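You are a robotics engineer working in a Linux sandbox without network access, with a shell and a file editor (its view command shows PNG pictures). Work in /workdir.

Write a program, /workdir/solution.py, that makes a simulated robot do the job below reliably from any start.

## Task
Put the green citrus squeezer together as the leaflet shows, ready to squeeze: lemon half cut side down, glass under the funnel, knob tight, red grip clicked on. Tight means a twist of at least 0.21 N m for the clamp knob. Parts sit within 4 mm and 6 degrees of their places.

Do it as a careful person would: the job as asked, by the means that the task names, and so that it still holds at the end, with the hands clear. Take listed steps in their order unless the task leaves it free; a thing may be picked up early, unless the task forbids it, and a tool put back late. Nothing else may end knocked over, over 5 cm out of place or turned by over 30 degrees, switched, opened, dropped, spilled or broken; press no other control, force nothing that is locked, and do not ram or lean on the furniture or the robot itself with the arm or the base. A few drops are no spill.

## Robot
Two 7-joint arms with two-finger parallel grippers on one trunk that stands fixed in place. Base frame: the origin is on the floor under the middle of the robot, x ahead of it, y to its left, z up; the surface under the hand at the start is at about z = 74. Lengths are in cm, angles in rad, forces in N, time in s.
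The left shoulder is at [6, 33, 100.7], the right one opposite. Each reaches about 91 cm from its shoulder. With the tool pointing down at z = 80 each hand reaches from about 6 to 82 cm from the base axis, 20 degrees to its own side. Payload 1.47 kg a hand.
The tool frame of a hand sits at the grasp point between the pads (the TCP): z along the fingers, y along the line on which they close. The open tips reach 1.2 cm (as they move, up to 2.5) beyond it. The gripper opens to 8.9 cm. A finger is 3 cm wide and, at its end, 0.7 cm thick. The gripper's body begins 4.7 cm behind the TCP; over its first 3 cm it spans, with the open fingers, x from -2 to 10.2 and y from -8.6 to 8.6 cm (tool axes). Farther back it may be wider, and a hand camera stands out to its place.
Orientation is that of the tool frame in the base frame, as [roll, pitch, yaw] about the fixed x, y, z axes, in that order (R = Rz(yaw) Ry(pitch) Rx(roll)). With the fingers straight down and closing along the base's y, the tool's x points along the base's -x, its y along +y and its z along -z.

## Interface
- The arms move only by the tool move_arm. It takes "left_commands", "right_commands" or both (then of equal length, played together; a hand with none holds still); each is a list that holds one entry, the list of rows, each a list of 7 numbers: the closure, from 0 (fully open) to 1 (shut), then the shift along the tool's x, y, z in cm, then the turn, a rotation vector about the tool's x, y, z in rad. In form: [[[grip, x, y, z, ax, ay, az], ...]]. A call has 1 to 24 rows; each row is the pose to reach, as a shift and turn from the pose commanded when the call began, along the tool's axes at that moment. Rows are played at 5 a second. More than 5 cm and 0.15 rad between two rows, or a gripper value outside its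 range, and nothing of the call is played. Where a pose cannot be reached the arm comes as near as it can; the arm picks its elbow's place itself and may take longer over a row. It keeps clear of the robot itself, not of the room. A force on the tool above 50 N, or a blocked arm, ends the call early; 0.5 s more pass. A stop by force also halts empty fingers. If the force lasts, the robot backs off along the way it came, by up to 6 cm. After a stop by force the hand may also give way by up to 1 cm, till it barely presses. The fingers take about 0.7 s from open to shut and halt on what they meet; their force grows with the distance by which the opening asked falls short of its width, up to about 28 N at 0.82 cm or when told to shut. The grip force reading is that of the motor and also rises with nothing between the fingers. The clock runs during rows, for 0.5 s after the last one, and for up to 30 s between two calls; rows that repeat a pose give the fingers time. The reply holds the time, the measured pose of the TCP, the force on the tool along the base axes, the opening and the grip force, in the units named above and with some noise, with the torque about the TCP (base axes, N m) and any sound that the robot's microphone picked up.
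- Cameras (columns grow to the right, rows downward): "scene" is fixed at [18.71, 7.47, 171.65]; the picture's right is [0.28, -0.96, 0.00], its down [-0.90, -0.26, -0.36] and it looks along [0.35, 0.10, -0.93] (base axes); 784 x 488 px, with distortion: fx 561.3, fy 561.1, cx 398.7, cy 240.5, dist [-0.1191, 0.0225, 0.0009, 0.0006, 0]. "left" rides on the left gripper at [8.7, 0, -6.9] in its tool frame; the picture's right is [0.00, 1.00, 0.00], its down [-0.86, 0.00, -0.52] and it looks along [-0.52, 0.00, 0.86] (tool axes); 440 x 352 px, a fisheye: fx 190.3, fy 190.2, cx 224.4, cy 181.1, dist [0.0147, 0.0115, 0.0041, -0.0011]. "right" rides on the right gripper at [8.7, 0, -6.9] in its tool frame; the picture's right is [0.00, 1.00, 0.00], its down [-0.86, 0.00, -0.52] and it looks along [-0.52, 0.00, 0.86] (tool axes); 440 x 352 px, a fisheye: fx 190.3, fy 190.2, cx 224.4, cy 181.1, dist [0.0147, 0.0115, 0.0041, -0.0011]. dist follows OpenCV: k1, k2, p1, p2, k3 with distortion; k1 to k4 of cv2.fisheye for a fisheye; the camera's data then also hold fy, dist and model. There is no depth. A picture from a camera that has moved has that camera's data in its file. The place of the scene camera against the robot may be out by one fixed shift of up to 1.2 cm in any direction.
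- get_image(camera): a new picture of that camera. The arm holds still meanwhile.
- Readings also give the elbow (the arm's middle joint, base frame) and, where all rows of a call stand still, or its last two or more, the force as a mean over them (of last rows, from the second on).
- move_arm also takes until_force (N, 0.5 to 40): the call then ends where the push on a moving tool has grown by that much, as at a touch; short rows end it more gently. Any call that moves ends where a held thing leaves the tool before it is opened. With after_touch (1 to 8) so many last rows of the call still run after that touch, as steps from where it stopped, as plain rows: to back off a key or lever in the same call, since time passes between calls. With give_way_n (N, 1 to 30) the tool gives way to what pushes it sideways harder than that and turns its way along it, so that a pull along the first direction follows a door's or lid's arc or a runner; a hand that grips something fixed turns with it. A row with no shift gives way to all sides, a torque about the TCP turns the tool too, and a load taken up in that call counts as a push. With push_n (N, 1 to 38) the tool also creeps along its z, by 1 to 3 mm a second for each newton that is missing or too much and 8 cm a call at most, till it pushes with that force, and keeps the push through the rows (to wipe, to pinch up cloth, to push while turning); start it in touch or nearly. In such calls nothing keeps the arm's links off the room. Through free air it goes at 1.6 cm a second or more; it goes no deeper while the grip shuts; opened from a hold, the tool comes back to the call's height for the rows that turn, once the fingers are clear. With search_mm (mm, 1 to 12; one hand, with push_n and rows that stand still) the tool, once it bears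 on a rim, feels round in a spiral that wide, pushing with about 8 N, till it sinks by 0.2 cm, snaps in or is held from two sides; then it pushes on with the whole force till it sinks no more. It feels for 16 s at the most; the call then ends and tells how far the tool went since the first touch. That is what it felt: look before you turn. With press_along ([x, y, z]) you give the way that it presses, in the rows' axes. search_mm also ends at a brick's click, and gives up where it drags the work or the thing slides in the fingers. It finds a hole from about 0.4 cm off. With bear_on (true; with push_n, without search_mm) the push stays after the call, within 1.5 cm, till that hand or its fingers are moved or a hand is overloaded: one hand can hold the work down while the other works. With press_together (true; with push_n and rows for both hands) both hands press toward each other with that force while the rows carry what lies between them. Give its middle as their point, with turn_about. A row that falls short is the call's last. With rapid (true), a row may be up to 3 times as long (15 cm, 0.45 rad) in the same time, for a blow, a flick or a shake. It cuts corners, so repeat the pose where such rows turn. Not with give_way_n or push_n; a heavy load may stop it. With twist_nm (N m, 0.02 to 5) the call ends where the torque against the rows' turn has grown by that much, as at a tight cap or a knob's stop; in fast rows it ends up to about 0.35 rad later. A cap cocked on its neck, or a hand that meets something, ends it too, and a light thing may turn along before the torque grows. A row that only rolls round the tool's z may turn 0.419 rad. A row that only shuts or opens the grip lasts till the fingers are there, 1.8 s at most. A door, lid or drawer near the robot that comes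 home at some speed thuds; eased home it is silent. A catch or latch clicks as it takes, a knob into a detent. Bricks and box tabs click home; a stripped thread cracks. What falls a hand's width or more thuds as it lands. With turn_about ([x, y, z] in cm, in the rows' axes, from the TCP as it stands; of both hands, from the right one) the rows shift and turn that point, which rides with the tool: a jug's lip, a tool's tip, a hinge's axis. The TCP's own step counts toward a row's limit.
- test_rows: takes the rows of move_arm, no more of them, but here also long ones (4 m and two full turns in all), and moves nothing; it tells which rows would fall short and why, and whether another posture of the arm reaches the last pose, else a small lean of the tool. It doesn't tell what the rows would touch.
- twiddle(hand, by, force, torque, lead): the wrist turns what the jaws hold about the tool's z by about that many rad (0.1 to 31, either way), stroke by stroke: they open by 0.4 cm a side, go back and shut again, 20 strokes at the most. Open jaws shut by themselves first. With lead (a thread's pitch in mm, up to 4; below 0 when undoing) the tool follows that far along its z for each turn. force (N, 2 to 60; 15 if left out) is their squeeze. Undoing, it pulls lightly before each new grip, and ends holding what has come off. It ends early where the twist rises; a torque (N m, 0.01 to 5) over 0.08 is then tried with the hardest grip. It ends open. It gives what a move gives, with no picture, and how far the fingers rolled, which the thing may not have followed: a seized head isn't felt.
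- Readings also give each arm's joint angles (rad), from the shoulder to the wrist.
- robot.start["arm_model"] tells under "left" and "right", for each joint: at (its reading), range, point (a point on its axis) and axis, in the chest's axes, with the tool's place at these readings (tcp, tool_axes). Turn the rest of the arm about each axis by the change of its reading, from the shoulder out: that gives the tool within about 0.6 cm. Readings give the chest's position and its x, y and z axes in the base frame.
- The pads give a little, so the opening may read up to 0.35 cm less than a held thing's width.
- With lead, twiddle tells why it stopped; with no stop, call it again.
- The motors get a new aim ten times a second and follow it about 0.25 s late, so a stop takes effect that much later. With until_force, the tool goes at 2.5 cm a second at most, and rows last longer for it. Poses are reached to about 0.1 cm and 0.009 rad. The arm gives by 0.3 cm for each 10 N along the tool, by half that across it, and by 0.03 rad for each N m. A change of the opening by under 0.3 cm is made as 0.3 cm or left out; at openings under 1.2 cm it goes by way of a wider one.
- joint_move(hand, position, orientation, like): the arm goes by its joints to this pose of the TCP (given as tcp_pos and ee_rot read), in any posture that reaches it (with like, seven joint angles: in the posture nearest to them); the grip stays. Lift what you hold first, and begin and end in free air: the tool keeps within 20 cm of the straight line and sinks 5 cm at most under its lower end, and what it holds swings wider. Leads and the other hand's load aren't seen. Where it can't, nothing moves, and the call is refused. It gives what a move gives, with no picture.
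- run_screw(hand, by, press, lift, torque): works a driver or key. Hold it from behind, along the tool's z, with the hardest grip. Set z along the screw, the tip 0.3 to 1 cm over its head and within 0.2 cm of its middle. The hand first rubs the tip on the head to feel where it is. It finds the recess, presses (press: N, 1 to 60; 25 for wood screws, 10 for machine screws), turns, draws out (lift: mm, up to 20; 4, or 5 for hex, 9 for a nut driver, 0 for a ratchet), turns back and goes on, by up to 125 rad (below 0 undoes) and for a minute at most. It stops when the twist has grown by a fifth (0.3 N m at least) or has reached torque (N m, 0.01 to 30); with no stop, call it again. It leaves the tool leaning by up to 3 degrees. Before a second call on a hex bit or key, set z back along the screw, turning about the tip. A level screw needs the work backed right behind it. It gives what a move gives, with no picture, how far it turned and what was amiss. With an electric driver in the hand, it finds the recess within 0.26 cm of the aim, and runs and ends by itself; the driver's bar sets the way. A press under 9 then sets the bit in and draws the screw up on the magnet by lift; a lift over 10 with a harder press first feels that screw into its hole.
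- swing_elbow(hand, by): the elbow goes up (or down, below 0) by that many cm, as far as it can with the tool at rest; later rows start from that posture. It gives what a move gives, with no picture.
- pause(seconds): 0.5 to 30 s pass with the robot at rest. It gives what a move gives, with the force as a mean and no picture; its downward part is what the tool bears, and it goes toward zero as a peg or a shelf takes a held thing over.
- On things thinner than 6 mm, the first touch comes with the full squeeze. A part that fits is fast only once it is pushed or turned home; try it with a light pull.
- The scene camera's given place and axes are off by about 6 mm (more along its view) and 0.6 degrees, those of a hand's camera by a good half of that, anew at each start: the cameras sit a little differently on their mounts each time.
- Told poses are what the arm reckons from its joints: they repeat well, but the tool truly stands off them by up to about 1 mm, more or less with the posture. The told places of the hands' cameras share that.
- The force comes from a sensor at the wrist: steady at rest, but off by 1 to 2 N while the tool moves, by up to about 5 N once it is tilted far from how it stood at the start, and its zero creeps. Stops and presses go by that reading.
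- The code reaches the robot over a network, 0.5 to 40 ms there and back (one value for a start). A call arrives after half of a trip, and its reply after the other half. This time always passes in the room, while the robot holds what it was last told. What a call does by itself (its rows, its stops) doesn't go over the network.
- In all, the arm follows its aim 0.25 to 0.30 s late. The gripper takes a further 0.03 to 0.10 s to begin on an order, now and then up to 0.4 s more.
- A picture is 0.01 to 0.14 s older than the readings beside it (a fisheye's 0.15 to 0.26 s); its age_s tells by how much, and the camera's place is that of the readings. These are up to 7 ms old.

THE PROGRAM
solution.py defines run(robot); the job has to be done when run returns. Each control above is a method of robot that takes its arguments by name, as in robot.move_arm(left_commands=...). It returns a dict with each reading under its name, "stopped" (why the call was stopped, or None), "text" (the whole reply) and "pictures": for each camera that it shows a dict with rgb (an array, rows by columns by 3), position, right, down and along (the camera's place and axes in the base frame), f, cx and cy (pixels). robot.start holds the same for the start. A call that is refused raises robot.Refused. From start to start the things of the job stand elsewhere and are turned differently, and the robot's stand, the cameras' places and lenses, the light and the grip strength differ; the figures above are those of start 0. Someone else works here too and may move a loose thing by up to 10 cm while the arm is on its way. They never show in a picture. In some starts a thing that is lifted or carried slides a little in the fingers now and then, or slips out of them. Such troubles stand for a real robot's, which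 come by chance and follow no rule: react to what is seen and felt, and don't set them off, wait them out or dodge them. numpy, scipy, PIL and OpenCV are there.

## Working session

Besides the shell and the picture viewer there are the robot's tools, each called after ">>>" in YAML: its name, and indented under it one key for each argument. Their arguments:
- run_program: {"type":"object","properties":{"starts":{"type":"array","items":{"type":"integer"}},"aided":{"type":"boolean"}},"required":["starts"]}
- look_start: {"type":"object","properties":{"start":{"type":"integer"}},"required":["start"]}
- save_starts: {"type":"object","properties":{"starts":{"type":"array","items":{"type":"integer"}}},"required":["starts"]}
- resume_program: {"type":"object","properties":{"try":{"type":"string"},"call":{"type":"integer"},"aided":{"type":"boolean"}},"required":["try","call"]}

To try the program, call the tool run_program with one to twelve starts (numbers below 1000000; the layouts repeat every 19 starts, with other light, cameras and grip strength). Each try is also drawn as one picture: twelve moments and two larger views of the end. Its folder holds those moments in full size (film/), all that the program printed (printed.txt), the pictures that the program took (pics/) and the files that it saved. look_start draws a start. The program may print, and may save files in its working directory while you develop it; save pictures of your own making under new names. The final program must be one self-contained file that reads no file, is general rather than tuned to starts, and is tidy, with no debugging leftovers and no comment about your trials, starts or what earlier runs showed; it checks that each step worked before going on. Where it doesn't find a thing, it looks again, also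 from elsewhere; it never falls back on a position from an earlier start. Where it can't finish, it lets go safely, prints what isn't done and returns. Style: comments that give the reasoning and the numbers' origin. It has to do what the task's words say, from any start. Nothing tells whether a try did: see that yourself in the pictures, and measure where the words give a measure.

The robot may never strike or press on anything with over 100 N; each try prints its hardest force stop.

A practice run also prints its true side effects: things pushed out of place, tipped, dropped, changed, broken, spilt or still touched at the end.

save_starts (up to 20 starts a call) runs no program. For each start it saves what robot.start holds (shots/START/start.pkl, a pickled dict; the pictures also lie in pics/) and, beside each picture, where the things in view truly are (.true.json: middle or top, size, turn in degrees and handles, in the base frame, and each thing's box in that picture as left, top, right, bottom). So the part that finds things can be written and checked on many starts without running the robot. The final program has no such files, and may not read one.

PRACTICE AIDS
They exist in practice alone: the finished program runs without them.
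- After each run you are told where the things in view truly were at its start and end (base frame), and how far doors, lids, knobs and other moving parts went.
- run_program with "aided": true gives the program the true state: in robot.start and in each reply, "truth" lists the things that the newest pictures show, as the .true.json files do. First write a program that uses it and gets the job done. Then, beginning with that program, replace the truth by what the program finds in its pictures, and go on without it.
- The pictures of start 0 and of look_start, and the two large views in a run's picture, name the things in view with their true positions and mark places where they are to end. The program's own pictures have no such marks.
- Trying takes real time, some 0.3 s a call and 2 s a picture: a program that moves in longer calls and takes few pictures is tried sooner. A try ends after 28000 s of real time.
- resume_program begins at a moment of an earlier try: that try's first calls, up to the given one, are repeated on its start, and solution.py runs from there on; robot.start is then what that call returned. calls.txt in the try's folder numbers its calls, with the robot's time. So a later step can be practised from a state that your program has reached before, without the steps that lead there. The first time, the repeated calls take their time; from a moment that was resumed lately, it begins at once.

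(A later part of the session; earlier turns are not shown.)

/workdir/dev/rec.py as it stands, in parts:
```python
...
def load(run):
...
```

View /workdir/v/a.png

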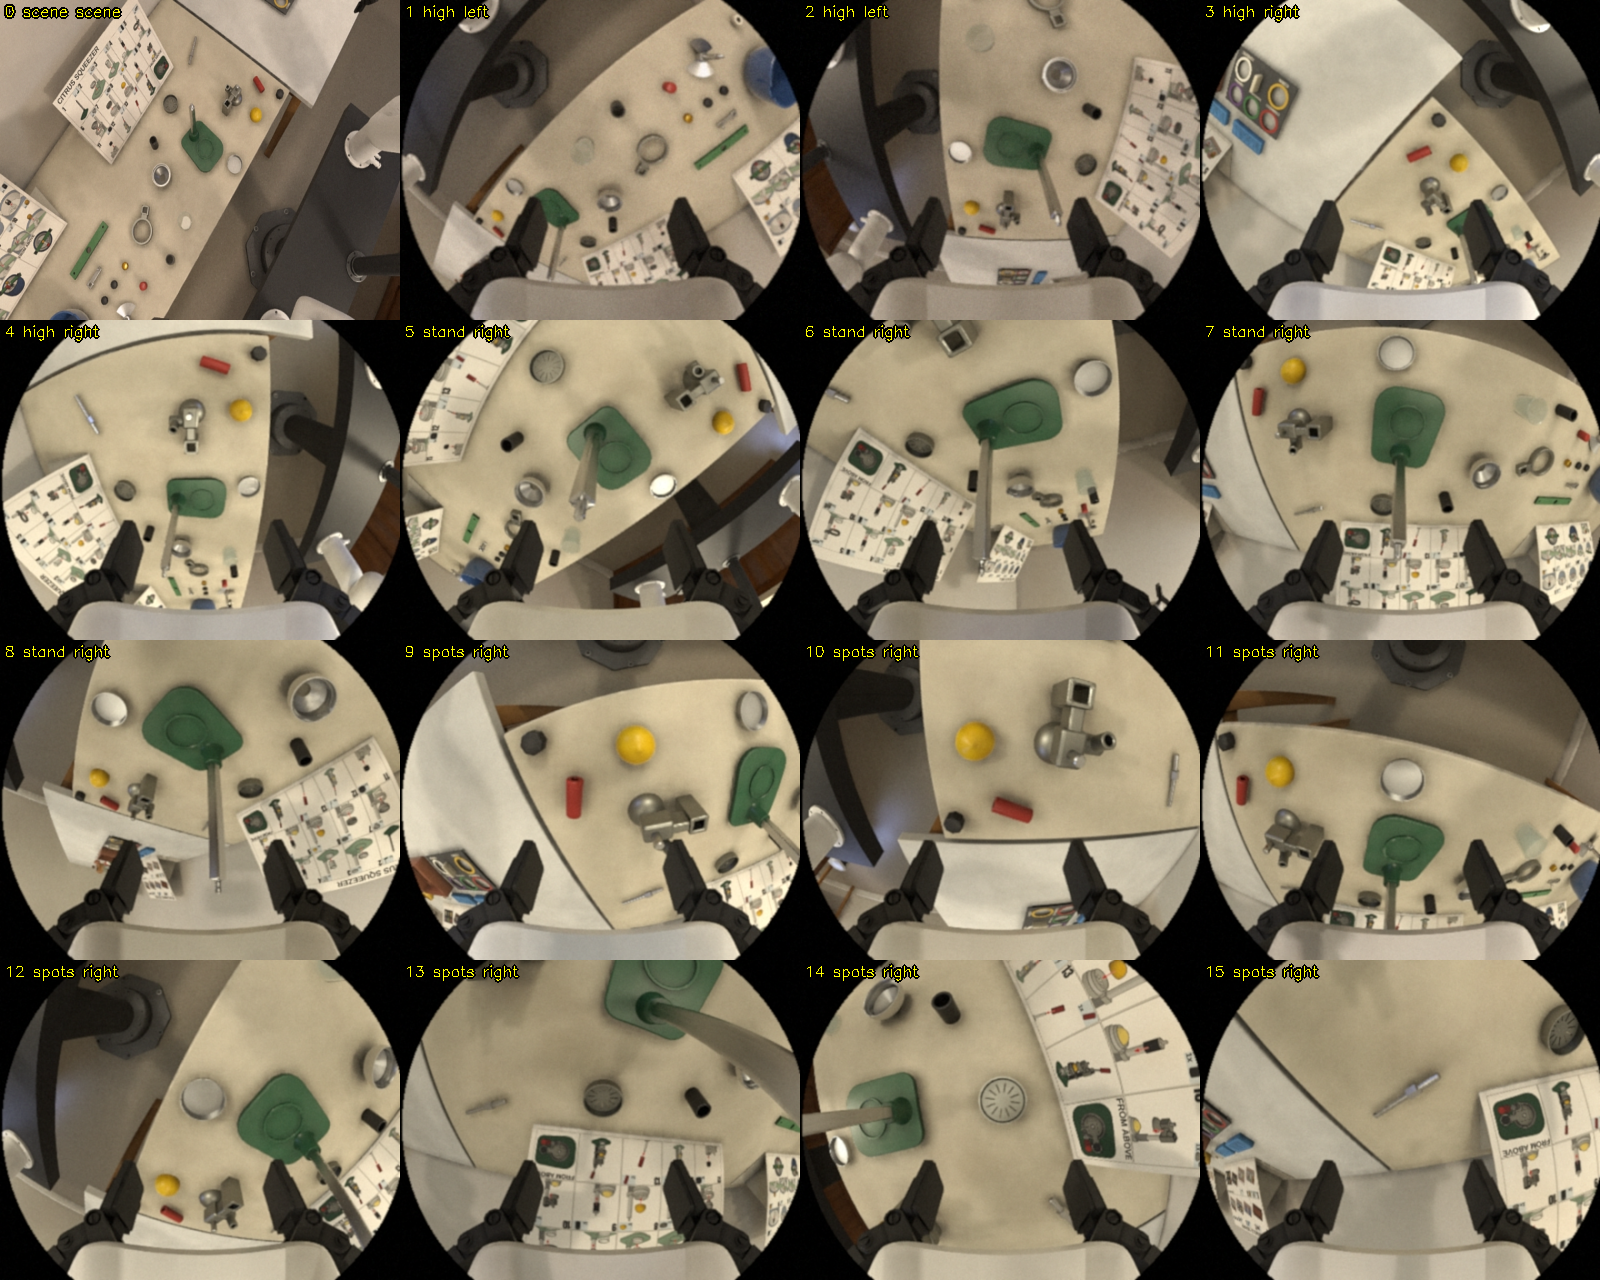

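>>> run_program:
  starts: [21,22,23,24,25,26,27,28,29,30,31,32]
  aided: true

```text
start 21: the program ran to its end; ended at 117 s after 55 calls; force stops 0; side effects: none; picture: runs/022_start21/film.png
truly, at the start (base frame, cm): squeezer stand middle [48.0, 16.0, 85.8], turned 173.0 degrees; drip dish middle [42.3, 33.7, 74.7], turned 82.0 degrees; juice glass middle [57.2, 32.5, 76.8], turned 146.0 degrees; spacer sleeve middle [56.8, -3.9, 76.4], turned 37.0 degrees; spacer sleeve middle [59.2, 15.4, 76.4], turned -3.0 degrees; funnel bracket middle [55.8, 46.1, 74.9], turned -172.0 degrees; juice funnel middle [67.2, 35.1, 76.2], turned -119.0 degrees; round strainer middle [37.2, -1.5, 74.8], turned -174.0 degrees; small lemon half middle [51.1, -14.3, 75.7], turned 2.0 degrees; squeezer head middle [68.2, 16.9, 78.1], turned -22.0 degrees; lever rod middle [66.5, -8.9, 74.7], turned 123.0 degrees; clamp knob middle [34.3, -11.1, 75.0], turned -89.0 degrees; lever grip middle [61.5, 4.3, 75.2], turned -146.0 degrees
truly, at the end (base frame, cm): squeezer stand middle [48.0, 16.0, 85.8], turned 173.0 degrees; drip dish middle [42.3, 33.7, 74.7], turned 82.0 degrees; juice glass middle [57.2, 32.5, 76.8], turned 146.0 degrees; spacer sleeve middle [56.8, -3.9, 76.4], turned 37.0 degrees; spacer sleeve middle [59.2, 15.4, 76.4], turned -3.0 degrees; funnel bracket middle [55.8, 46.1, 74.9], turned -172.0 degrees; juice funnel middle [67.2, 35.1, 76.2], turned -119.0 degrees; round strainer middle [37.2, -1.5, 74.8], turned -174.0 degrees; small lemon half middle [51.1, -14.3, 75.7], turned 2.0 degrees; squeezer head middle [68.2, 16.9, 78.1], turned -22.0 degrees; lever rod middle [66.5, -8.9, 74.7], turned 123.0 degrees; clamp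 knob middle [34.3, -11.1, 75.0], turned -89.0 degrees; lever grip middle [61.5, 4.3, 75.2], turned -146.0 degrees; citrus squeezer leaflet middle [85.2, 22.2, 87.3], turned -91.0 degrees; cup deck middle [55.7, -60.8, 75.7], turned -90.0 degrees
leaflet [85.2, 22.2, 87.3] 13
pics 21 clock 116.8 calls 55 real 103 all 106

start 22: the program ran to its end; ended at 129 s after 65 calls; force stops 0; side effects: none; picture: runs/022_start22/film.png
truly, at the start (base frame, cm): squeezer stand middle [65.0, 10.2, 85.8], turned -102.0 degrees; drip dish middle [46.9, 1.6, 74.7], turned -159.0 degrees; juice glass middle [73.0, 25.8, 76.8], turned 48.0 degrees; spacer sleeve middle [69.2, 40.8, 76.4], turned 77.0 degrees; spacer sleeve middle [77.9, 5.1, 76.4], turned -6.0 degrees; funnel bracket middle [58.7, 31.1, 74.9], turned -148.0 degrees; juice funnel middle [48.5, 15.7, 76.2], turned 55.0 degrees; round strainer middle [77.7, -6.9, 74.8], turned 9.0 degrees; small lemon half middle [62.4, -8.0, 75.7], turned -30.0 degrees; squeezer head middle [48.5, -9.6, 78.1], turned 67.0 degrees; lever rod middle [76.8, -18.2, 74.7], turned 91.0 degrees; clamp knob middle [47.9, -21.9, 75.0], turned -169.0 degrees; lever grip middle [68.4, -20.3, 75.2], turned -175.0 degrees
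truly, at the end (base frame, cm): squeezer stand middle [65.0, 10.2, 85.8], turned -102.0 degrees; drip dish middle [46.9, 1.6, 74.7], turned -159.0 degrees; juice glass middle [73.0, 25.8, 76.8], turned 48.0 degrees; spacer sleeve middle [69.2, 40.8, 76.4], turned 77.0 degrees; spacer sleeve middle [77.9, 5.1, 76.4], turned -6.0 degrees; funnel bracket middle [58.7, 31.1, 74.9], turned -148.0 degrees; juice funnel middle [48.5, 15.7, 76.2], turned 55.0 degrees; round strainer middle [77.7, -6.9, 74.8], turned 9.0 degrees; small lemon half middle [62.4, -8.0, 75.7], turned -30.0 degrees; squeezer head middle [48.5, -9.6, 78.1], turned 67.0 degrees; lever rod middle [76.8, -18.2, 74.7], turned 91.0 degrees; clamp knob middle [47.9, -21.9, 75.0], turned -169.0 degrees; lever grip middle [68.4, -20.3, 75.2], turned -175.0 degrees; crank knob middle [51.2, 50.5, 75.6], turned -90.0 degrees; crown nut middle [60.2, 50.5, 74.8], turned -90.0 degrees
leaflet [] 13
pics 25 clock 129.1 calls 65 real 116 all 119

start 23: the program ran to its end; ended at 135 s after 64 calls; force stops 0; side effects: none; picture: runs/022_start23/film.png
truly, at the start (base frame, cm): squeezer stand middle [58.2, 10.0, 85.8], turned -90.0 degrees; drip dish middle [47.4, 25.4, 74.7], turned -173.0 degrees; juice glass middle [46.1, 38.1, 76.8], turned -153.0 degrees; spacer sleeve middle [44.7, 8.7, 76.4], turned -152.0 degrees; spacer sleeve middle [59.8, 27.0, 76.4], turned 40.0 degrees; funnel bracket middle [59.7, 39.1, 74.9], turned -142.0 degrees; juice funnel middle [70.7, 25.4, 76.2], turned 16.0 degrees; round strainer middle [63.8, -23.7, 74.8], turned -134.0 degrees; small lemon half middle [70.2, -3.0, 75.7], turned 158.0 degrees; squeezer head middle [73.3, 11.2,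 78.1], turned -39.0 degrees; lever rod middle [59.8, -9.7, 74.7], turned 99.0 degrees; clamp knob middle [41.9, -3.6, 75.0], turned -178.0 degrees; lever grip middle [72.0, -11.6, 75.2], turned -61.0 degrees
truly, at the end (base frame, cm): squeezer stand middle [58.2, 10.0, 85.8], turned -90.0 degrees; drip dish middle [47.4, 25.4, 74.7], turned -173.0 degrees; juice glass middle [46.1, 38.1, 76.8], turned -153.0 degrees; spacer sleeve middle [44.7, 8.7, 76.4], turned -152.0 degrees; spacer sleeve middle [59.8, 27.0, 76.4], turned 40.0 degrees; funnel bracket middle [59.7, 39.1, 74.9], turned -142.0 degrees; juice funnel middle [70.7, 25.4, 76.2], turned 16.0 degrees; round strainer middle [63.8, -23.7, 74.8], turned -134.0 degrees; small lemon half middle [70.2, -3.0, 75.7], turned 158.0 degrees; squeezer head middle [73.3, 11.2, 78.1], turned -39.0 degrees; lever rod middle [59.8, -9.7, 74.7], turned 99.0 degrees; clamp knob middle [41.9, -3.6, 75.0], turned -178.0 degrees; lever grip middle [72.0, -11.6, 75.2], turned -61.0 degrees; citrus squeezer leaflet middle [91.0, 11.3, 87.3], turned -91.0 degrees; cup deck middle [60.7, -65.8, 75.7], turned -90.0 degrees
leaflet [91.0, 11.3, 87.3] 13
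pics 25 clock 135.3 calls 64 real 119 all 123

start 24: the program ran to its end; ended at 150 s after 72 calls; force stops 0; side effects: none; picture: runs/022_start24/film.png
truly, at the start (base frame, cm): squeezer stand middle [55.5, 7.0, 85.8], turned -1.0 degrees; drip dish middle [38.6, 15.3, 74.7], turned 151.0 degrees; juice glass middle [38.3, 4.3, 76.8], turned 176.0 degrees; spacer sleeve middle [63.9, -5.6, 76.4], turned -36.0 degrees; spacer sleeve middle [67.7, 5.4, 76.4], turned -52.0 degrees; funnel bracket middle [49.8, 36.4, 74.9], turned -102.0 degrees; juice funnel middle [60.1, 22.8, 76.2], turned 78.0 degrees; round strainer middle [35.6, -11.8, 74.8], turned 139.0 degrees; small lemon half middle [38.7, -21.8, 75.7], turned 167.0 degrees; squeezer head middle [53.5, -16.2, 78.1], turned 85.0 degrees; lever rod middle [57.8, -28.2, 74.7], turned 81.0 degrees; clamp knob middle [36.1, -2.7, 75.0], turned -116.0 degrees; lever grip middle [69.9, -18.2, 75.2], turned -104.0 degrees; crank knob middle [41.2, 45.5, 75.6], turned -90.0 degrees; crown nut middle [50.2, 45.5, 74.8], turned -90.0 degrees; thumb nut middle [50.2, 52.0, 74.6], turned -90.0 degrees
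truly, at the end (base frame, cm): squeezer stand middle [55.5, 7.0, 85.8], turned -1.0 degrees; drip dish middle [38.6, 15.3, 74.7], turned 151.0 degrees; juice glass middle [38.3, 4.3, 76.8], turned 176.0 degrees; spacer sleeve middle [63.9, -5.6, 76.4], turned -36.0 degrees; spacer sleeve middle [67.7, 5.4, 76.4], turned -52.0 degrees; funnel bracket middle [49.8, 36.4, 74.9], turned -102.0 degrees; juice funnel middle [60.1, 22.8, 76.2], turned 78.0 degrees; round strainer middle [35.6, -11.8, 74.8], turned 139.0 degrees; small lemon half middle [38.7, -21.8, 75.7], turned 167.0 degrees; squeezer head middle [53.5, -16.2, 78.1], turned 85.0 degrees; lever rod middle [57.8, -28.2, 74.7], turned 81.0 degrees; clamp knob middle [36.1, -2.7, 75.0], turned -116.0 degrees; lever grip middle [69.9, -18.2, 75.2], turned -104.0 degrees; crown nut middle [50.2, 45.5, 74.8], turned -90.0 degrees; mill bridge middle [64.2, 50.5, 74.5], turned -90.0 degrees; citrus squeezer leaflet middle [86.3, 2.9, 87.3], turned -87.0 degrees
leaflet [86.3, 2.9, 87.3] 13
pics 29 clock 149.9 calls 72 real 136 all 140

start 25: the program ran to its end; ended at 136 s after 64 calls; force stops 0; side effects: none; picture: runs/022_start25/film.png
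truly, at the start (base frame, cm): squeezer stand middle [53.7, 10.0, 85.8], turned -86.0 degrees; drip dish middle [41.7, 45.8, 74.7], turned -154.0 degrees; juice glass middle [37.2, 22.9, 76.8], turned 176.0 degrees; spacer sleeve middle [48.9, 25.6, 76.4], turned -32.0 degrees; spacer sleeve middle [65.7, 16.9, 76.4], turned 166.0 degrees; funnel bracket middle [61.5, 40.0, 74.9], turned -27.0 degrees; juice funnel middle [59.2, 26.5, 76.2], turned -24.0 degrees; round strainer middle [39.4, 7.5, 74.8], turned -1.0 degrees; small lemon half middle [52.6, -11.3, 75.7], turned -15.0 degrees; squeezer head middle [53.2, -2.6, 78.1], turned 88.0 degrees; lever rod middle [61.4, -14.3, 74.7], turned 65.0 degrees; clamp knob middle [36.6, -19.7, 75.0], turned -129.0 degrees; lever grip middle [39.3, -1.1, 75.2], turned -81.0 degrees; crank knob middle [41.2, 60.5, 75.6], turned -90.0 degrees; crown nut middle [50.2, 60.5, 74.8], turned -90.0 degrees
truly, at the end (base frame, cm): squeezer stand middle [53.7, 15.9, 85.8], turned -85.0 degrees; drip dish middle [41.7, 45.8, 74.7], turned -154.0 degrees; juice glass middle [37.2, 22.9, 76.8], turned 176.0 degrees; spacer sleeve middle [48.9, 25.6, 76.4], turned -32.0 degrees; spacer sleeve middle [65.7, 16.9, 76.4], turned 166.0 degrees; funnel bracket middle [61.5, 40.0, 74.9], turned -27.0 degrees; juice funnel middle [59.2, 26.5, 76.2], turned -24.0 degrees; round strainer middle [39.4, 7.5, 74.8], turned -1.0 degrees; small lemon half middle [52.6, -11.3, 75.7], turned -15.0 degrees; squeezer head middle [53.2, -2.6, 78.1], turned 88.0 degrees; lever rod middle [61.4, -14.3, 74.7], turned 65.0 degrees; clamp knob middle [36.6, -19.7, 75.0], turned -129.0 degrees; lever grip middle [39.3, -1.1, 75.2], turned -81.0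 degrees; cup deck middle [55.7, -60.8, 75.7], turned -90.0 degrees
leaflet [84.4, 16.7, 87.3] 14
pics 25 clock 135.9 calls 64 real 120 all 123

start 26: the program ran to its end; ended at 148 s after 72 calls; force stops 0; side effects: none; picture: runs/022_start26/film.png
truly, at the start (base frame, cm): squeezer stand middle [65.0, 16.5, 85.8], turned 85.0 degrees; drip dish middle [36.9, 29.6, 74.7], turned 174.0 degrees; juice glass middle [37.5, 48.1, 76.8], turned -103.0 degrees; spacer sleeve middle [44.9, 11.3, 76.4], turned 56.0 degrees; spacer sleeve middle [67.1, 28.6, 76.4], turned 8.0 degrees; funnel bracket middle [61.7, 46.0, 74.9], turned 125.0 degrees; juice funnel middle [46.8, 28.6, 76.2], turned 89.0 degrees; round strainer middle [46.3, 3.1, 74.8], turned -107.0 degrees; small lemon half middle [69.1, 0.3, 75.7], turned -122.0 degrees; squeezer head middle [36.6, -20.4, 78.1], turned 24.0 degrees; lever rod middle [56.2, -8.1, 74.7], turned 71.0 degrees; clamp knob middle [39.0, -8.3, 75.0], turned 64.0 degrees; lever grip middle [45.7, -6.7, 75.2], turned -60.0 degrees
truly, at the end (base frame, cm): squeezer stand middle [65.0, 16.5, 85.8], turned 85.0 degrees; drip dish middle [36.9, 29.6, 74.7], turned 174.0 degrees; juice glass middle [37.5, 48.1, 76.8], turned -103.0 degrees; spacer sleeve middle [44.9, 11.3, 76.4], turned 56.0 degrees; spacer sleeve middle [67.1, 28.6, 76.4], turned 8.0 degrees; funnel bracket middle [61.7, 46.0, 74.9], turned 125.0 degrees; juice funnel middle [46.8, 28.6, 76.2], turned 89.0 degrees; round strainer middle [46.3, 3.1, 74.8], turned -107.0 degrees; small lemon half middle [69.1, 0.3, 75.7], turned -122.0 degrees; squeezer head middle [36.6, -20.4, 78.1], turned 24.0 degrees; lever rod middle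 [56.2, -8.1, 74.7], turned 71.0 degrees; clamp knob middle [39.0, -8.3, 75.0], turned 64.0 degrees; lever grip middle [45.7, -6.7, 75.2], turned -60.0 degrees; crown nut middle [50.2, 60.5, 74.8], turned -90.0 degrees; mill bridge middle [64.2, 65.5, 74.5], turned -90.0 degrees; thumb nut middle [50.2, 67.0, 74.6], turned -90.0 degrees
leaflet [86.0, 13.4, 87.3] 13
pics 29 clock 148.2 calls 72 real 132 all 136

start 27: the program ran to its end; ended at 145 s after 67 calls; force stops 0; side effects: none; picture: runs/022_start27/film.png
truly, at the start (base frame, cm): squeezer stand middle [60.3, -0.8, 85.8], turned -93.0 degrees; drip dish middle [52.9, 32.1, 74.7], turned 157.0 degrees; juice glass middle [72.0, 23.2, 76.8], turned 59.0 degrees; spacer sleeve middle [70.6, -11.2, 76.4], turned -43.0 degrees; spacer sleeve middle [72.1, 3.9, 76.4], turned -179.0 degrees; funnel bracket middle [60.1, 16.0, 74.9], turned -99.0 degrees; juice funnel middle [43.4, 6.1, 76.2], turned -94.0 degrees; round strainer middle [45.0, -7.9, 74.8], turned -81.0 degrees; small lemon half middle [48.7, -32.1, 75.7], turned -119.0 degrees; squeezer head middle [56.7, -14.8, 78.1], turned 114.0 degrees; lever rod middle [69.8, -23.2, 74.7], turned 90.0 degrees; clamp knob middle [44.6, -22.0, 75.0], turned 53.0 degrees; lever grip middle [62.7, -25.3, 75.2], turned -106.0 degrees; crank knob middle [46.2, 45.5, 75.6], turned -90.0 degrees; crown nut middle [55.2, 45.5, 74.8], turned -90.0 degrees
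truly, at the end (base frame, cm): squeezer stand middle [60.3, -0.8, 85.8], turned -93.0 degrees; drip dish middle [52.9, 32.1, 74.7], turned 157.0 degrees; juice glass middle [72.0, 23.2, 76.8], turned 59.0 degrees; spacer sleeve middle [70.6, -11.2, 76.4], turned -43.0 degrees; spacer sleeve middle [72.1, 3.9, 76.4], turned -179.0 degrees; funnel bracket middle [60.1, 16.0, 74.9], turned -99.0 degrees; juice funnel middle [43.4, 6.1, 76.2], turned -94.0 degrees; round strainer middle [45.0, -7.9, 74.8], turned -81.0 degrees; small lemon half middle [48.7, -32.1, 75.7], turned -119.0 degrees; squeezer head middle [56.7, -14.8, 78.1], turned 114.0 degrees; lever rod middle [69.8, -23.2, 74.7], turned 90.0 degrees; clamp knob middle [44.6, -22.0, 75.0], turned 53.0 degrees; lever grip middle [62.7, -25.3, 75.2], turned -106.0 degrees; crank knob middle [46.2, 45.5, 75.6], turned -90.0 degrees; crown nut middle [55.2, 45.5, 74.8], turned -90.0 degrees
leaflet [] 13
pics 27 clock 145.3 calls 67 real 130 all 134

start 28: the program ran to its end; ended at 136 s after 66 calls; force stops 0; side effects: none; picture: runs/022_start28/film.png
truly, at the start (base frame, cm): squeezer stand middle [52.0, -1.9, 85.8], turned 168.0 degrees; drip dish middle [37.5, -4.0, 74.7], turned -37.0 degrees; juice glass middle [46.8, 13.3, 76.8], turned -68.0 degrees; spacer sleeve middle [62.0, -20.6, 76.4], turned 133.0 degrees; spacer sleeve middle [48.5, 27.6, 76.4], turned -171.0 degrees; funnel bracket middle [67.4, 14.2, 74.9], turned 179.0 degrees; juice funnel middle [67.3, 0.9, 76.2], turned 132.0 degrees; round strainer middle [60.9, -37.3, 74.8], turned 137.0 degrees; small lemon half middle [41.3, -38.1, 75.7], turned 76.0 degrees; squeezer head middle [46.9, -26.2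, 78.1], turned -66.0 degrees; lever rod middle [70.3, -25.6, 74.7], turned 98.0 degrees; clamp knob middle [40.7, -14.3, 75.0], turned 113.0 degrees; lever grip middle [64.4, -8.2, 75.2], turned -82.0 degrees
truly, at the end (base frame, cm): squeezer stand middle [52.0, -1.9, 85.8], turned 168.0 degrees; drip dish middle [37.5, -4.0, 74.7], turned -37.0 degrees; juice glass middle [46.8, 13.3, 76.8], turned -68.0 degrees; spacer sleeve middle [62.0, -20.6, 76.4], turned 133.0 degrees; spacer sleeve middle [48.5, 27.6, 76.4], turned -171.0 degrees; funnel bracket middle [67.4, 14.2, 74.9], turned 179.0 degrees; juice funnel middle [67.3, 0.9, 76.2], turned 132.0 degrees; round strainer middle [60.9, -37.3, 74.8], turned 137.0 degrees; small lemon half middle [41.3, -38.1, 75.7], turned 76.0 degrees; squeezer head middle [46.9, -26.2, 78.1], turned -66.0 degrees; lever rod middle [70.3, -25.6, 74.7], turned 98.0 degrees; clamp knob middle [40.7, -14.3, 75.0], turned 113.0 degrees; lever grip middle [64.4, -8.2, 75.2], turned -82.0 degrees; citrus squeezer leaflet middle [87.0, -8.2, 87.3], turned -92.0 degrees; mill bridge middle [64.2, 45.5, 74.5], turned -90.0 degrees; crank knob middle [41.2, 40.5, 75.6], turned -90.0 degrees
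leaflet [87.0, -8.2, 87.3] 13
pics 27 clock 136.0 calls 66 real 119 all 123

start 29: the program ran to its end; ended at 122 s after 56 calls; force stops 0; side effects: none; picture: runs/022_start29/film.png
truly, at the start (base frame, cm): squeezer stand middle [57.8, -0.5, 85.8], turned -90.0 degrees; drip dish middle [36.9, 18.1, 74.7], turned 149.0 degrees; juice glass middle [36.0, 28.1, 76.8], turned -3.0 degrees; spacer sleeve middle [58.5, 10.1, 76.4], turned -49.0 degrees; spacer sleeve middle [69.3, 12.1, 76.4], turned -23.0 degrees; funnel bracket middle [59.7, 31.5, 74.9], turned -82.0 degrees; juice funnel middle [54.5, 18.6, 76.2], turned 13.0 degrees; round strainer middle [42.4, -12.6, 74.8], turned -180.0 degrees; small lemon half middle [42.4, -24.1, 75.7], turned -34.0 degrees; squeezer head middle [54.1, -17.9, 78.1], turned -111.0 degrees; lever rod middle [68.5, -24.2, 74.7], turned 86.0 degrees; clamp knob middle [55.3, -29.0, 75.0], turned 169.0 degrees; lever grip middle [39.2, -0.2, 75.2], turned 70.0 degrees; crank knob middle [41.2, 45.5, 75.6], turned -90.0 degrees; crown nut middle [50.2, 45.5, 74.8], turned -90.0 degrees; thumb nut middle [50.2, 52.0, 74.6], turned -90.0 degrees
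truly, at the end (base frame, cm): squeezer stand middle [57.8, -0.5, 85.8], turned -90.0 degrees; drip dish middle [36.9, 18.1, 74.7], turned 149.0 degrees; juice glass middle [36.0, 28.1, 76.8], turned -3.0 degrees; spacer sleeve middle [58.5, 10.1, 76.4], turned -49.0 degrees; spacer sleeve middle [69.3, 12.1, 76.4], turned -23.0 degrees; funnel bracket middle [59.7, 31.5, 74.9], turned -82.0 degrees; juice funnel middle [54.5, 18.6, 76.2], turned 13.0 degrees; round strainer middle [42.4, -12.6, 74.8], turned -180.0 degrees; small lemon half middle [42.4, -24.1, 75.7], turned -34.0 degrees; squeezer head middle [54.1, -17.9, 78.1], turned -111.0 degrees; lever rod middle [68.5, -24.2, 74.7], turned 86.0 degrees; clamp knob middle [55.3, -29.0, 75.0], turned 169.0 degrees; lever grip middle [39.2, -0.2, 75.2], turned 70.0 degrees; crown nut middle [50.2, 45.5, 74.8], turned -90.0 degrees; mill bridge middle [64.2, 50.5, 74.5], turned -90.0 degrees; crank knob middle [41.2, 45.5, 75.6], turned -90.0 degrees
leaflet [85.3, -4.8, 87.3] 13
pics 23 clock 122.5 calls 56 real 111 all 114

start 30: the program ran to its end; ended at 135 s after 61 calls; force stops 0; side effects: none; picture: runs/022_start30/film.png
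truly, at the start (base frame, cm): squeezer stand middle [50.5, 7.8, 85.8], turned -83.0 degrees; drip dish middle [39.5, 20.8, 74.7], turned 75.0 degrees; juice glass middle [36.1, 36.7, 76.8], turned 166.0 degrees; spacer sleeve middle [38.8, -0.8, 76.4], turned 98.0 degrees; spacer sleeve middle [53.2, 29.1, 76.4], turned -43.0 degrees; funnel bracket middle [66.4, 33.7, 74.9], turned 129.0 degrees; juice funnel middle [66.6, 14.4, 76.2], turned 85.0 degrees; round strainer middle [45.7, -6.6, 74.8], turned -94.0 degrees; small lemon half middle [56.6, -21.0, 75.7], turned -48.0 degrees; squeezer head middle [57.8, -9.2, 78.1], turned 122.0 degrees; lever rod middle [66.5, -26.0, 74.7], turned 92.0 degrees; clamp knob middle [45.7, -15.1, 75.0], turned 113.0 degrees; lever grip middle [34.7, -16.0, 75.2], turned -173.0 degrees; crank knob middle [41.2, 50.5, 75.6], turned -90.0 degrees; crown nut middle [50.2, 50.5, 74.8], turned -90.0 degrees; thumb nut middle [50.2, 57.0, 74.6], turned -90.0 degrees
truly, at the end (base frame, cm): squeezer stand middle [50.5, 7.8, 85.8], turned -83.0 degrees; drip dish middle [39.5, 20.8, 74.7], turned 75.0 degrees; juice glass middle [36.1, 36.7, 76.8], turned 166.0 degrees; spacer sleeve middle [38.8, -0.8, 76.4], turned 98.0 degrees; spacer sleeve middle [53.2, 29.1, 76.4], turned -43.0 degrees; funnel bracket middle [66.4, 33.7, 74.9], turned 129.0 degrees; juice funnel middle [66.6, 14.4, 76.2], turned 85.0 degrees; round strainer middle [45.7, -6.6, 74.8], turned -94.0 degrees; small lemon half middle [56.6, -21.0, 75.7], turned -48.0 degrees; squeezer head middle [57.8, -9.2, 78.1], turned 122.0 degrees; lever rod middle [66.5, -26.0, 74.7], turned 92.0 degrees; clamp knob middle [45.7, -15.1, 75.0], turned 113.0 degrees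; lever grip middle [34.7, -16.0, 75.2], turned -173.0 degrees; citrus squeezer leaflet middle [84.2, -4.9, 87.3], turned -96.0 degrees; cup deck middle [55.7, -70.8, 75.7], turned -90.0 degrees; mill bridge middle [64.2, 55.5, 74.5], turned -90.0 degrees
leaflet [84.2, -4.9, 87.3] 13
pics 25 clock 134.6 calls 61 real 118 all 121

start 31: the program ran to its end; ended at 145 s after 68 calls; force stops 0; side effects: none; picture: runs/022_start31/film.png
truly, at the start (base frame, cm): squeezer stand middle [49.3, -8.6, 85.8], turned -101.0 degrees; drip dish middle [64.7, 0.7, 74.7], turned 78.0 degrees; juice glass middle [43.6, 25.3, 76.8], turned 89.0 degrees; spacer sleeve middle [71.4, 1.7, 76.4], turned -4.0 degrees; spacer sleeve middle [36.8, 25.1, 76.4], turned 135.0 degrees; funnel bracket middle [58.8, 33.7, 74.9], turned -47.0 degrees; juice funnel middle [64.4, 11.5, 76.2], turned 76.0 degrees; round strainer middle [75.8, -26.4, 74.8], turned -128.0 degrees; small lemon half middle [45.5, -30.9, 75.7], turned -66.0 degrees; squeezer head middle [48.2, 9.4, 78.1], turned 96.0 degrees; lever rod middle [64.0, -26.7, 74.7], turned 128.0 degrees; clamp knob middle [71.8, -34.1, 75.0], turned -87.0 degrees; lever grip middle [70.9, -16.0, 75.2], turned 66.0 degrees
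truly, at the end (base frame, cm): squeezer stand middle [49.3, -8.6, 85.8], turned -101.0 degrees; drip dish middle [64.7, 0.7, 74.7], turned 78.0 degrees; juice glass middle [43.6, 25.3, 76.8], turned 89.0 degrees; spacer sleeve middle [71.4, 1.7, 76.4], turned -4.0 degrees; spacer sleeve middle [36.8, 25.1, 76.4], turned 135.0 degrees; funnel bracket middle [58.8, 33.7, 74.9], turned -47.0 degrees; juice funnel middle [64.4, 11.5, 76.2], turned 76.0 degrees; round strainer middle [75.8, -26.4, 74.8], turned -128.0 degrees; small lemon half middle [45.5, -30.9, 75.7], turned -66.0 degrees; squeezer head middle [48.2, 9.4, 78.1], turned 96.0 degrees; lever rod middle [64.0, -26.7, 74.7], turned 128.0 degrees; clamp knob middle [71.8, -34.1, 75.0], turned -87.0 degrees; lever grip middle [70.9, -16.0, 75.2], turned 66.0 degrees; crank knob middle [46.2, 45.5, 75.6], turned -90.0 degrees; crown nut middle [55.2, 45.5, 74.8], turned -90.0 degrees; citrus squeezer leaflet middle [90.5, 0.7, 87.3], turned -89.0 degrees
leaflet [90.5, 0.7, 87.3] 13
pics 27 clock 144.6 calls 68 real 124 all 127

start 32: the program ran to its end; ended at 137 s after 64 calls; force stops 0; side effects: none; picture: runs/022_start32/film.png
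truly, at the start (base frame, cm): squeezer stand middle [56.0, 15.8, 85.8], turned 93.0 degrees; drip dish middle [37.1, 30.5, 74.7], turned 167.0 degrees; juice glass middle [41.4, 45.6, 76.8], turned 123.0 degrees; spacer sleeve middle [68.8, 15.0, 76.4], turned -42.0 degrees; spacer sleeve middle [44.8, 31.2, 76.4], turned 61.0 degrees; funnel bracket middle [66.2, 43.6, 74.9], turned 114.0 degrees; juice funnel middle [63.9, 30.6, 76.2], turned -130.0 degrees; round strainer middle [41.6, 20.3, 74.8], turned -148.0 degrees; small lemon half middle [36.5, -8.6, 75.7], turned 119.0 degrees; squeezer head middle [47.4, -23.8, 78.1], turned 167.0 degrees; lever rod middle [62.2, -3.5, 74.7], turned 103.0 degrees; clamp knob middle [37.9, 0.8, 75.0], turned -112.0 degrees; lever grip middle [69.2, -2.4, 75.2], turned 177.0 degrees
truly, at the end (base frame, cm): squeezer stand middle [56.0, 15.8, 85.8], turned 93.0 degrees; drip dish middle [37.1, 30.5, 74.7], turned 167.0 degrees; juice glass middle [41.4, 45.6, 76.8], turned 123.0 degrees; spacer sleeve middle [68.8, 15.0, 76.4], turned -42.0 degrees; spacer sleeve middle [44.8, 31.2, 76.4], turned 61.0 degrees; funnel bracket middle [66.2, 43.6, 74.9], turned 114.0 degrees; juice funnel middle [63.9, 30.6, 76.2], turned -130.0 degrees; round strainer middle [41.6, 20.3, 74.8], turned -148.0 degrees; small lemon half middle [36.5, -8.6, 75.7], turned 119.0 degrees; squeezer head middle [47.4, -23.8, 78.1], turned 167.0 degrees; lever rod middle [62.2, -3.5, 74.7], turned 103.0 degrees; clamp knob middle [37.9, 0.8, 75.0], turned -112.0 degrees; lever grip middle [69.2, -2.4, 75.2], turned 177.0 degrees; citrus squeezer leaflet middle [83.9, 14.2, 87.3], turned -89.0 degrees; cup deck middle [55.7, -60.8, 75.7],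 turned -90.0 degrees
leaflet [83.9, 14.2, 87.3] 13
pics 25 clock 136.8 calls 64 real 121 all 124
```

>>> run_program:
  starts: [33,34,35,36,37]
  aided: true

```text
start 33: the program ran to its end; ended at 113 s after 57 calls; force stops 0; side effects: none; picture: runs/023_start33/film.png
truly, at the start (base frame, cm): squeezer stand middle [66.8, 4.4, 85.8], turned -97.0 degrees; drip dish middle [47.0, 16.0, 74.7], turned -110.0 degrees; juice glass middle [36.1, 32.1, 76.8], turned -49.0 degrees; spacer sleeve middle [48.8, 8.0, 76.4], turned 166.0 degrees; spacer sleeve middle [54.7, -0.5, 76.4], turned 71.0 degrees; funnel bracket middle [50.1, 29.6, 74.9], turned 58.0 degrees; juice funnel middle [35.5, 16.8, 76.2], turned -147.0 degrees; round strainer middle [67.8, -9.9, 74.8], turned -92.0 degrees; small lemon half middle [51.9, -21.2, 75.7], turned 121.0 degrees; squeezer head middle [45.9, -10.7, 78.1], turned 116.0 degrees; lever rod middle [61.3, -23.1, 74.7], turned 70.0 degrees; clamp knob middle [46.4, 0.7, 75.0], turned 47.0 degrees; lever grip middle [43.1, -20.0, 75.2], turned -45.0 degrees
truly, at the end (base frame, cm): squeezer stand middle [66.8, 4.4, 85.8], turned -97.0 degrees; drip dish middle [47.0, 16.0, 74.7], turned -110.0 degrees; juice glass middle [36.1, 32.1, 76.8], turned -49.0 degrees; spacer sleeve middle [48.8, 8.0, 76.4], turned 166.0 degrees; spacer sleeve middle [54.7, -0.5, 76.4], turned 71.0 degrees; funnel bracket middle [50.1, 29.6, 74.9], turned 58.0 degrees; juice funnel middle [35.5, 16.8, 76.2], turned -147.0 degrees; round strainer middle [67.8, -9.9, 74.8], turned -92.0 degrees; small lemon half middle [51.9, -21.2, 75.7], turned 121.0 degrees; squeezer head middle [45.9, -10.7, 78.1], turned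 116.0 degrees; lever rod middle [61.3, -23.1, 74.7], turned 70.0 degrees; clamp knob middle [46.4, 0.7, 75.0], turned 47.0 degrees; lever grip middle [43.1, -20.0, 75.2], turned -45.0 degrees; crank knob middle [41.2, 50.5, 75.6], turned -90.0 degrees; crown nut middle [50.2, 50.5, 74.8], turned -90.0 degrees; mill paddle middle [40.2, 61.0, 78.7], turned -90.0 degrees
leaflet [86.1, 5.0, 87.3] 13
pics 21 clock 112.7 calls 57 real 94 all 97

start 34: the program ran to its end; ended at 124 s after 60 calls; force stops 0; side effects: none; picture: runs/023_start34/film.png
truly, at the start (base frame, cm): squeezer stand middle [65.6, -5.0, 85.8], turned -160.0 degrees; drip dish middle [57.2, 9.8, 74.7], turned 3.0 degrees; juice glass middle [47.9, 17.4, 76.8], turned -167.0 degrees; spacer sleeve middle [47.9, -13.6, 76.4], turned -174.0 degrees; spacer sleeve middle [49.6, 33.0, 76.4], turned 1.0 degrees; funnel bracket middle [61.2, 30.9, 74.9], turned 55.0 degrees; juice funnel middle [70.6, 10.6, 76.2], turned -79.0 degrees; round strainer middle [65.8, -25.6, 74.8], turned 132.0 degrees; small lemon half middle [47.4, -1.8, 75.7], turned -3.0 degrees; squeezer head middle [47.5, -25.9, 78.1], turned 170.0 degrees; lever rod middle [73.6, -24.5, 74.7], turned 84.0 degrees; clamp knob middle [56.4, -18.5, 75.0], turned -165.0 degrees; lever grip middle [38.5, -27.1, 75.2], turned -1.0 degrees
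truly, at the end (base frame, cm): squeezer stand middle [65.6, -5.0, 85.8], turned -160.0 degrees; drip dish middle [57.2, 9.8, 74.7], turned 3.0 degrees; juice glass middle [47.9, 17.4, 76.8], turned -167.0 degrees; spacer sleeve middle [47.9, -13.6, 76.4], turned -174.0 degrees; spacer sleeve middle [49.6, 33.0, 76.4], turned 1.0 degrees; funnel bracket middle [61.2, 30.9, 74.9], turned 55.0 degrees; juice funnel middle [70.6, 10.6, 76.2], turned -79.0 degrees; round strainer middle [65.8, -25.6, 74.8], turned 132.0 degrees; small lemon half middle [47.4, -1.8, 75.7], turned -3.0 degrees; squeezer head middle [47.5, -25.9, 78.1], turned 170.0 degrees; lever rod middle [73.6, -24.5, 74.7], turned 84.0 degrees; clamp knob middle [56.4, -18.5, 75.0], turned -165.0 degrees; lever grip middle [38.5, -27.1, 75.2], turned -1.0 degrees; crown nut middle [55.2, 45.5, 74.8], turned -90.0 degrees; crank knob middle [46.2, 45.5, 75.6], turned -90.0 degrees; thumb nut middle [55.2, 52.0, 74.6], turned -90.0 degrees
leaflet [89.8, -6.6, 87.3] 13
pics 23 clock 123.6 calls 60 real 101 all 104

start 35: the program ran to its end; ended at 138 s after 64 calls; force stops 0; side effects: none; picture: runs/023_start35/film.png
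truly, at the start (base frame, cm): squeezer stand middle [57.8, 6.3, 85.8], turned -82.0 degrees; drip dish middle [71.6, 19.6, 74.7], turned 94.0 degrees; juice glass middle [51.0, 37.6, 76.8], turned 6.0 degrees; spacer sleeve middle [48.6, 23.3, 76.4], turned 159.0 degrees; spacer sleeve middle [42.6, 6.7, 76.4], turned 17.0 degrees; funnel bracket middle [51.1, 48.3, 74.9], turned 87.0 degrees; juice funnel middle [73.3, 3.7, 76.2], turned -53.0 degrees; round strainer middle [51.8, -12.5, 74.8], turned -112.0 degrees; small lemon half middle [39.9, -4.6, 75.7], turned -30.0 degrees; squeezer head middle [48.0, -25.1, 78.1], turned -129.0 degrees; lever rod middle [67.1, -16.0, 74.7], turned 87.0 degrees; clamp knob middle [59.8, -21.1, 75.0], turned 119.0 degrees; lever grip middle [60.0, -12.2, 75.2], turned -154.0 degrees
truly, at the end (base frame, cm): squeezer stand middle [57.8, 6.3, 85.8], turned -82.0 degrees; drip dish middle [71.6, 19.6, 74.7], turned 94.0 degrees; juice glass middle [51.0, 37.6, 76.8], turned 6.0 degrees; spacer sleeve middle [48.6, 23.3, 76.4], turned 159.0 degrees; spacer sleeve middle [42.6, 6.7, 76.4], turned 17.0 degrees; funnel bracket middle [51.1, 48.3, 74.9], turned 87.0 degrees; juice funnel middle [73.3, 3.7, 76.2], turned -53.0 degrees; round strainer middle [51.8, -12.5, 74.8], turned -112.0 degrees; small lemon half middle [39.9, -4.6, 75.7], turned -30.0 degrees; squeezer head middle [48.0, -25.1, 78.1], turned -129.0 degrees; lever rod middle [67.1, -16.0, 74.7], turned 87.0 degrees; clamp knob middle [59.8, -21.1, 75.0], turned 119.0 degrees; lever grip middle [60.0, -12.2, 75.2], turned -154.0 degrees; cup deck middle [60.7, -65.8, 75.7], turned -90.0 degrees
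leaflet [90.9, 19.2, 87.3] 13
pics 25 clock 138.2 calls 64 real 109 all 112

start 36: the program ran to its end; ended at 146 s after 69 calls; force stops 0; side effects: none; picture: runs/023_start36/film.png
truly, at the start (base frame, cm): squeezer stand middle [54.9, 0.3, 85.8], turned -91.0 degrees; drip dish middle [45.2, 17.7, 74.7], turned -160.0 degrees; juice glass middle [44.5, 35.8, 76.8], turned -108.0 degrees; spacer sleeve middle [44.3, -10.2, 76.4], turned 16.0 degrees; spacer sleeve middle [35.4, 2.4, 76.4], turned -128.0 degrees; funnel bracket middle [64.7, 29.9, 74.9], turned 16.0 degrees; juice funnel middle [63.3, 13.7, 76.2], turned 37.0 degrees; round strainer middle [35.6, -32.1, 74.8], turned 101.0 degrees; small lemon half middle [64.6, -11.4, 75.7], turned 93.0 degrees; squeezer head middle [46.2, -25.1, 78.1], turned -163.0 degrees; lever rod middle [71.3, -28.1, 74.7], turned 104.0 degrees; clamp knob middle [52.2, -13.3, 75.0], turned -111.0 degrees; lever grip middle [58.4, -17.7, 75.2], turned 31.0 degrees
truly, at the end (base frame, cm): squeezer stand middle [54.9, 0.3, 85.8], turned -91.0 degrees; drip dish middle [45.2, 17.7, 74.7], turned -160.0 degrees; juice glass middle [44.5, 35.8, 76.8], turned -108.0 degrees; spacer sleeve middle [44.3, -10.2, 76.4], turned 16.0 degrees; spacer sleeve middle [35.4, 2.4, 76.4], turned -128.0 degrees; funnel bracket middle [64.7, 29.9, 74.9], turned 16.0 degrees; juice funnel middle [63.3, 13.7, 76.2], turned 37.0 degrees; round strainer middle [35.6, -32.1, 74.8], turned 101.0 degrees; small lemon half middle [64.6, -11.4, 75.7], turned 93.0 degrees; squeezer head middle [46.2, -25.1, 78.1], turned -163.0 degrees; lever rod middle [71.3, -28.1, 74.7], turned 104.0 degrees; clamp knob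 middle [52.2, -13.3, 75.0], turned -111.0 degrees; lever grip middle [58.4, -17.7, 75.2], turned 31.0 degrees; citrus squeezer leaflet middle [86.1, 4.2, 87.3], turned -86.0 degrees; crown nut middle [50.2, 45.5, 74.8], turned -90.0 degrees; mill bridge middle [64.2, 50.5, 74.5], turned -90.0 degrees
leaflet [86.1, 4.2, 87.3] 13
pics 29 clock 146.2 calls 69 real 118 all 121

start 37: the program ran to its end; ended at 157 s after 73 calls; force stops 0; side effects: none; picture: runs/023_start37/film.png
truly, at the start (base frame, cm): squeezer stand middle [63.2, 5.0, 85.8], turned -90.0 degrees; drip dish middle [49.5, 9.6, 74.7], turned 90.0 degrees; juice glass middle [72.0, 38.4, 76.8], turned 93.0 degrees; spacer sleeve middle [68.4, 19.0, 76.4], turned 2.0 degrees; spacer sleeve middle [51.2, -1.3, 76.4], turned 166.0 degrees; funnel bracket middle [77.5, 23.9, 74.9], turned -87.0 degrees; juice funnel middle [51.4, 42.5, 76.2], turned 174.0 degrees; round strainer middle [77.9, 2.7, 74.8], turned -79.0 degrees; small lemon half middle [54.9, -23.9, 75.7], turned 173.0 degrees; squeezer head middle [54.3, -12.6, 78.1], turned 59.0 degrees; lever rod middle [81.4, -18.0, 74.7], turned 85.0 degrees; clamp knob middle [67.9, -7.8, 75.0], turned 104.0 degrees; lever grip middle [45.1, -0.7, 75.2], turned -14.0 degrees; crank knob middle [51.2, 50.5, 75.6], turned -90.0 degrees
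truly, at the end (base frame, cm): squeezer stand middle [63.2, 5.0, 85.8], turned -90.0 degrees; drip dish middle [49.5, 9.6, 74.7], turned 90.0 degrees; juice glass middle [72.0, 38.4, 76.8], turned 93.0 degrees; spacer sleeve middle [68.4, 19.0, 76.4], turned 2.0 degrees; spacer sleeve middle [51.2, -1.3, 76.4], turned 166.0 degrees; funnel bracket middle [77.5, 23.9, 74.9], turned -87.0 degrees; juice funnel middle [51.4, 42.5, 76.2], turned 174.0 degrees; round strainer middle [77.9, 2.7, 74.8], turned -79.0 degrees; small lemon half middle [54.9, -23.9, 75.7], turned 173.0 degrees; squeezer head middle [54.3, -12.6, 78.1], turned 59.0 degrees; lever rod middle [81.4, -18.0, 74.7], turned 85.0 degrees; clamp knob middle [67.9, -7.8, 75.0], turned 104.0 degrees; lever grip middle [45.1, -0.7, 75.2], turned -14.0 degrees; crank knob middle [51.2, 50.5, 75.6], turned -90.0 degrees; crown nut middle [60.2, 50.5, 74.8], turned -90.0 degrees; thumb nut middle [60.2, 57.0, 74.6], turned -90.0 degrees
leaflet [] 13
pics 29 clock 157.4 calls 73 real 125 all 129
```

```bash
cd /workdir/dev; cat > u3.py <<'E'
from rec import *
b,P=load('022_start25')
for p in P[:9]:
    print(p.tag,p.camera.name,p.read['clock'],p.read['left_tcp_pos'],p.read['right_tcp_pos'],[t['centre'] for t in p.truth if 'stand' in t['name']])
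E
python u3.py; head -12 ../runs/022_start25/calls.txt
```

```text
scene scene 21.9 [36.0, 50.0, 108.07] [35.97, -49.98, 108.0] [[53.7, 10.0, 85.8]]
high left 24.2 [46.99, 36.44, 105.07] [36.02, -49.97, 108.02] [[53.7, 10.0, 85.8]]
high left 27.2 [55.6, 12.79, 105.02] [36.01, -50.0, 108.01] [[53.7, 15.9, 85.8]]
high right 33.2 [36.01, 50.03, 107.97] [46.9, -36.35, 105.02] [[53.7, 15.9, 85.8]]
high right 36.1 [36.01, 50.03, 107.97] [55.48, -12.79, 105.16] [[53.7, 15.9, 85.8]]
stand right 39.1 [36.01, 50.03, 107.97] [60.05, 4.64, 97.78] [[53.7, 15.9, 85.8]]
stand right 42.1 [36.01, 50.03, 107.96] [53.23, 2.93, 96.3] [[53.7, 15.9, 85.8]]
stand right 54.7 [36.01, 50.03, 107.97] [53.13, 9.58, 99.91] [[53.7, 15.9, 85.8]]
stand right 57.7 [36.0, 50.04, 107.97] [49.31, 14.0, 96.34] [[53.7, 15.9, 85.8]]
1 0.8 s move_arm
2 1.6 s move_arm
3 7.1 s move_arm
4 11.2 s move_arm
5 16.6 s move_arm
6 20.6 s move_arm
7 21.9 s joint_move
8 21.9 s get_image
9 24.2 s move_arm
10 24.3 s get_image
11 27.2 s move_arm
12 27.2 s get_image
```

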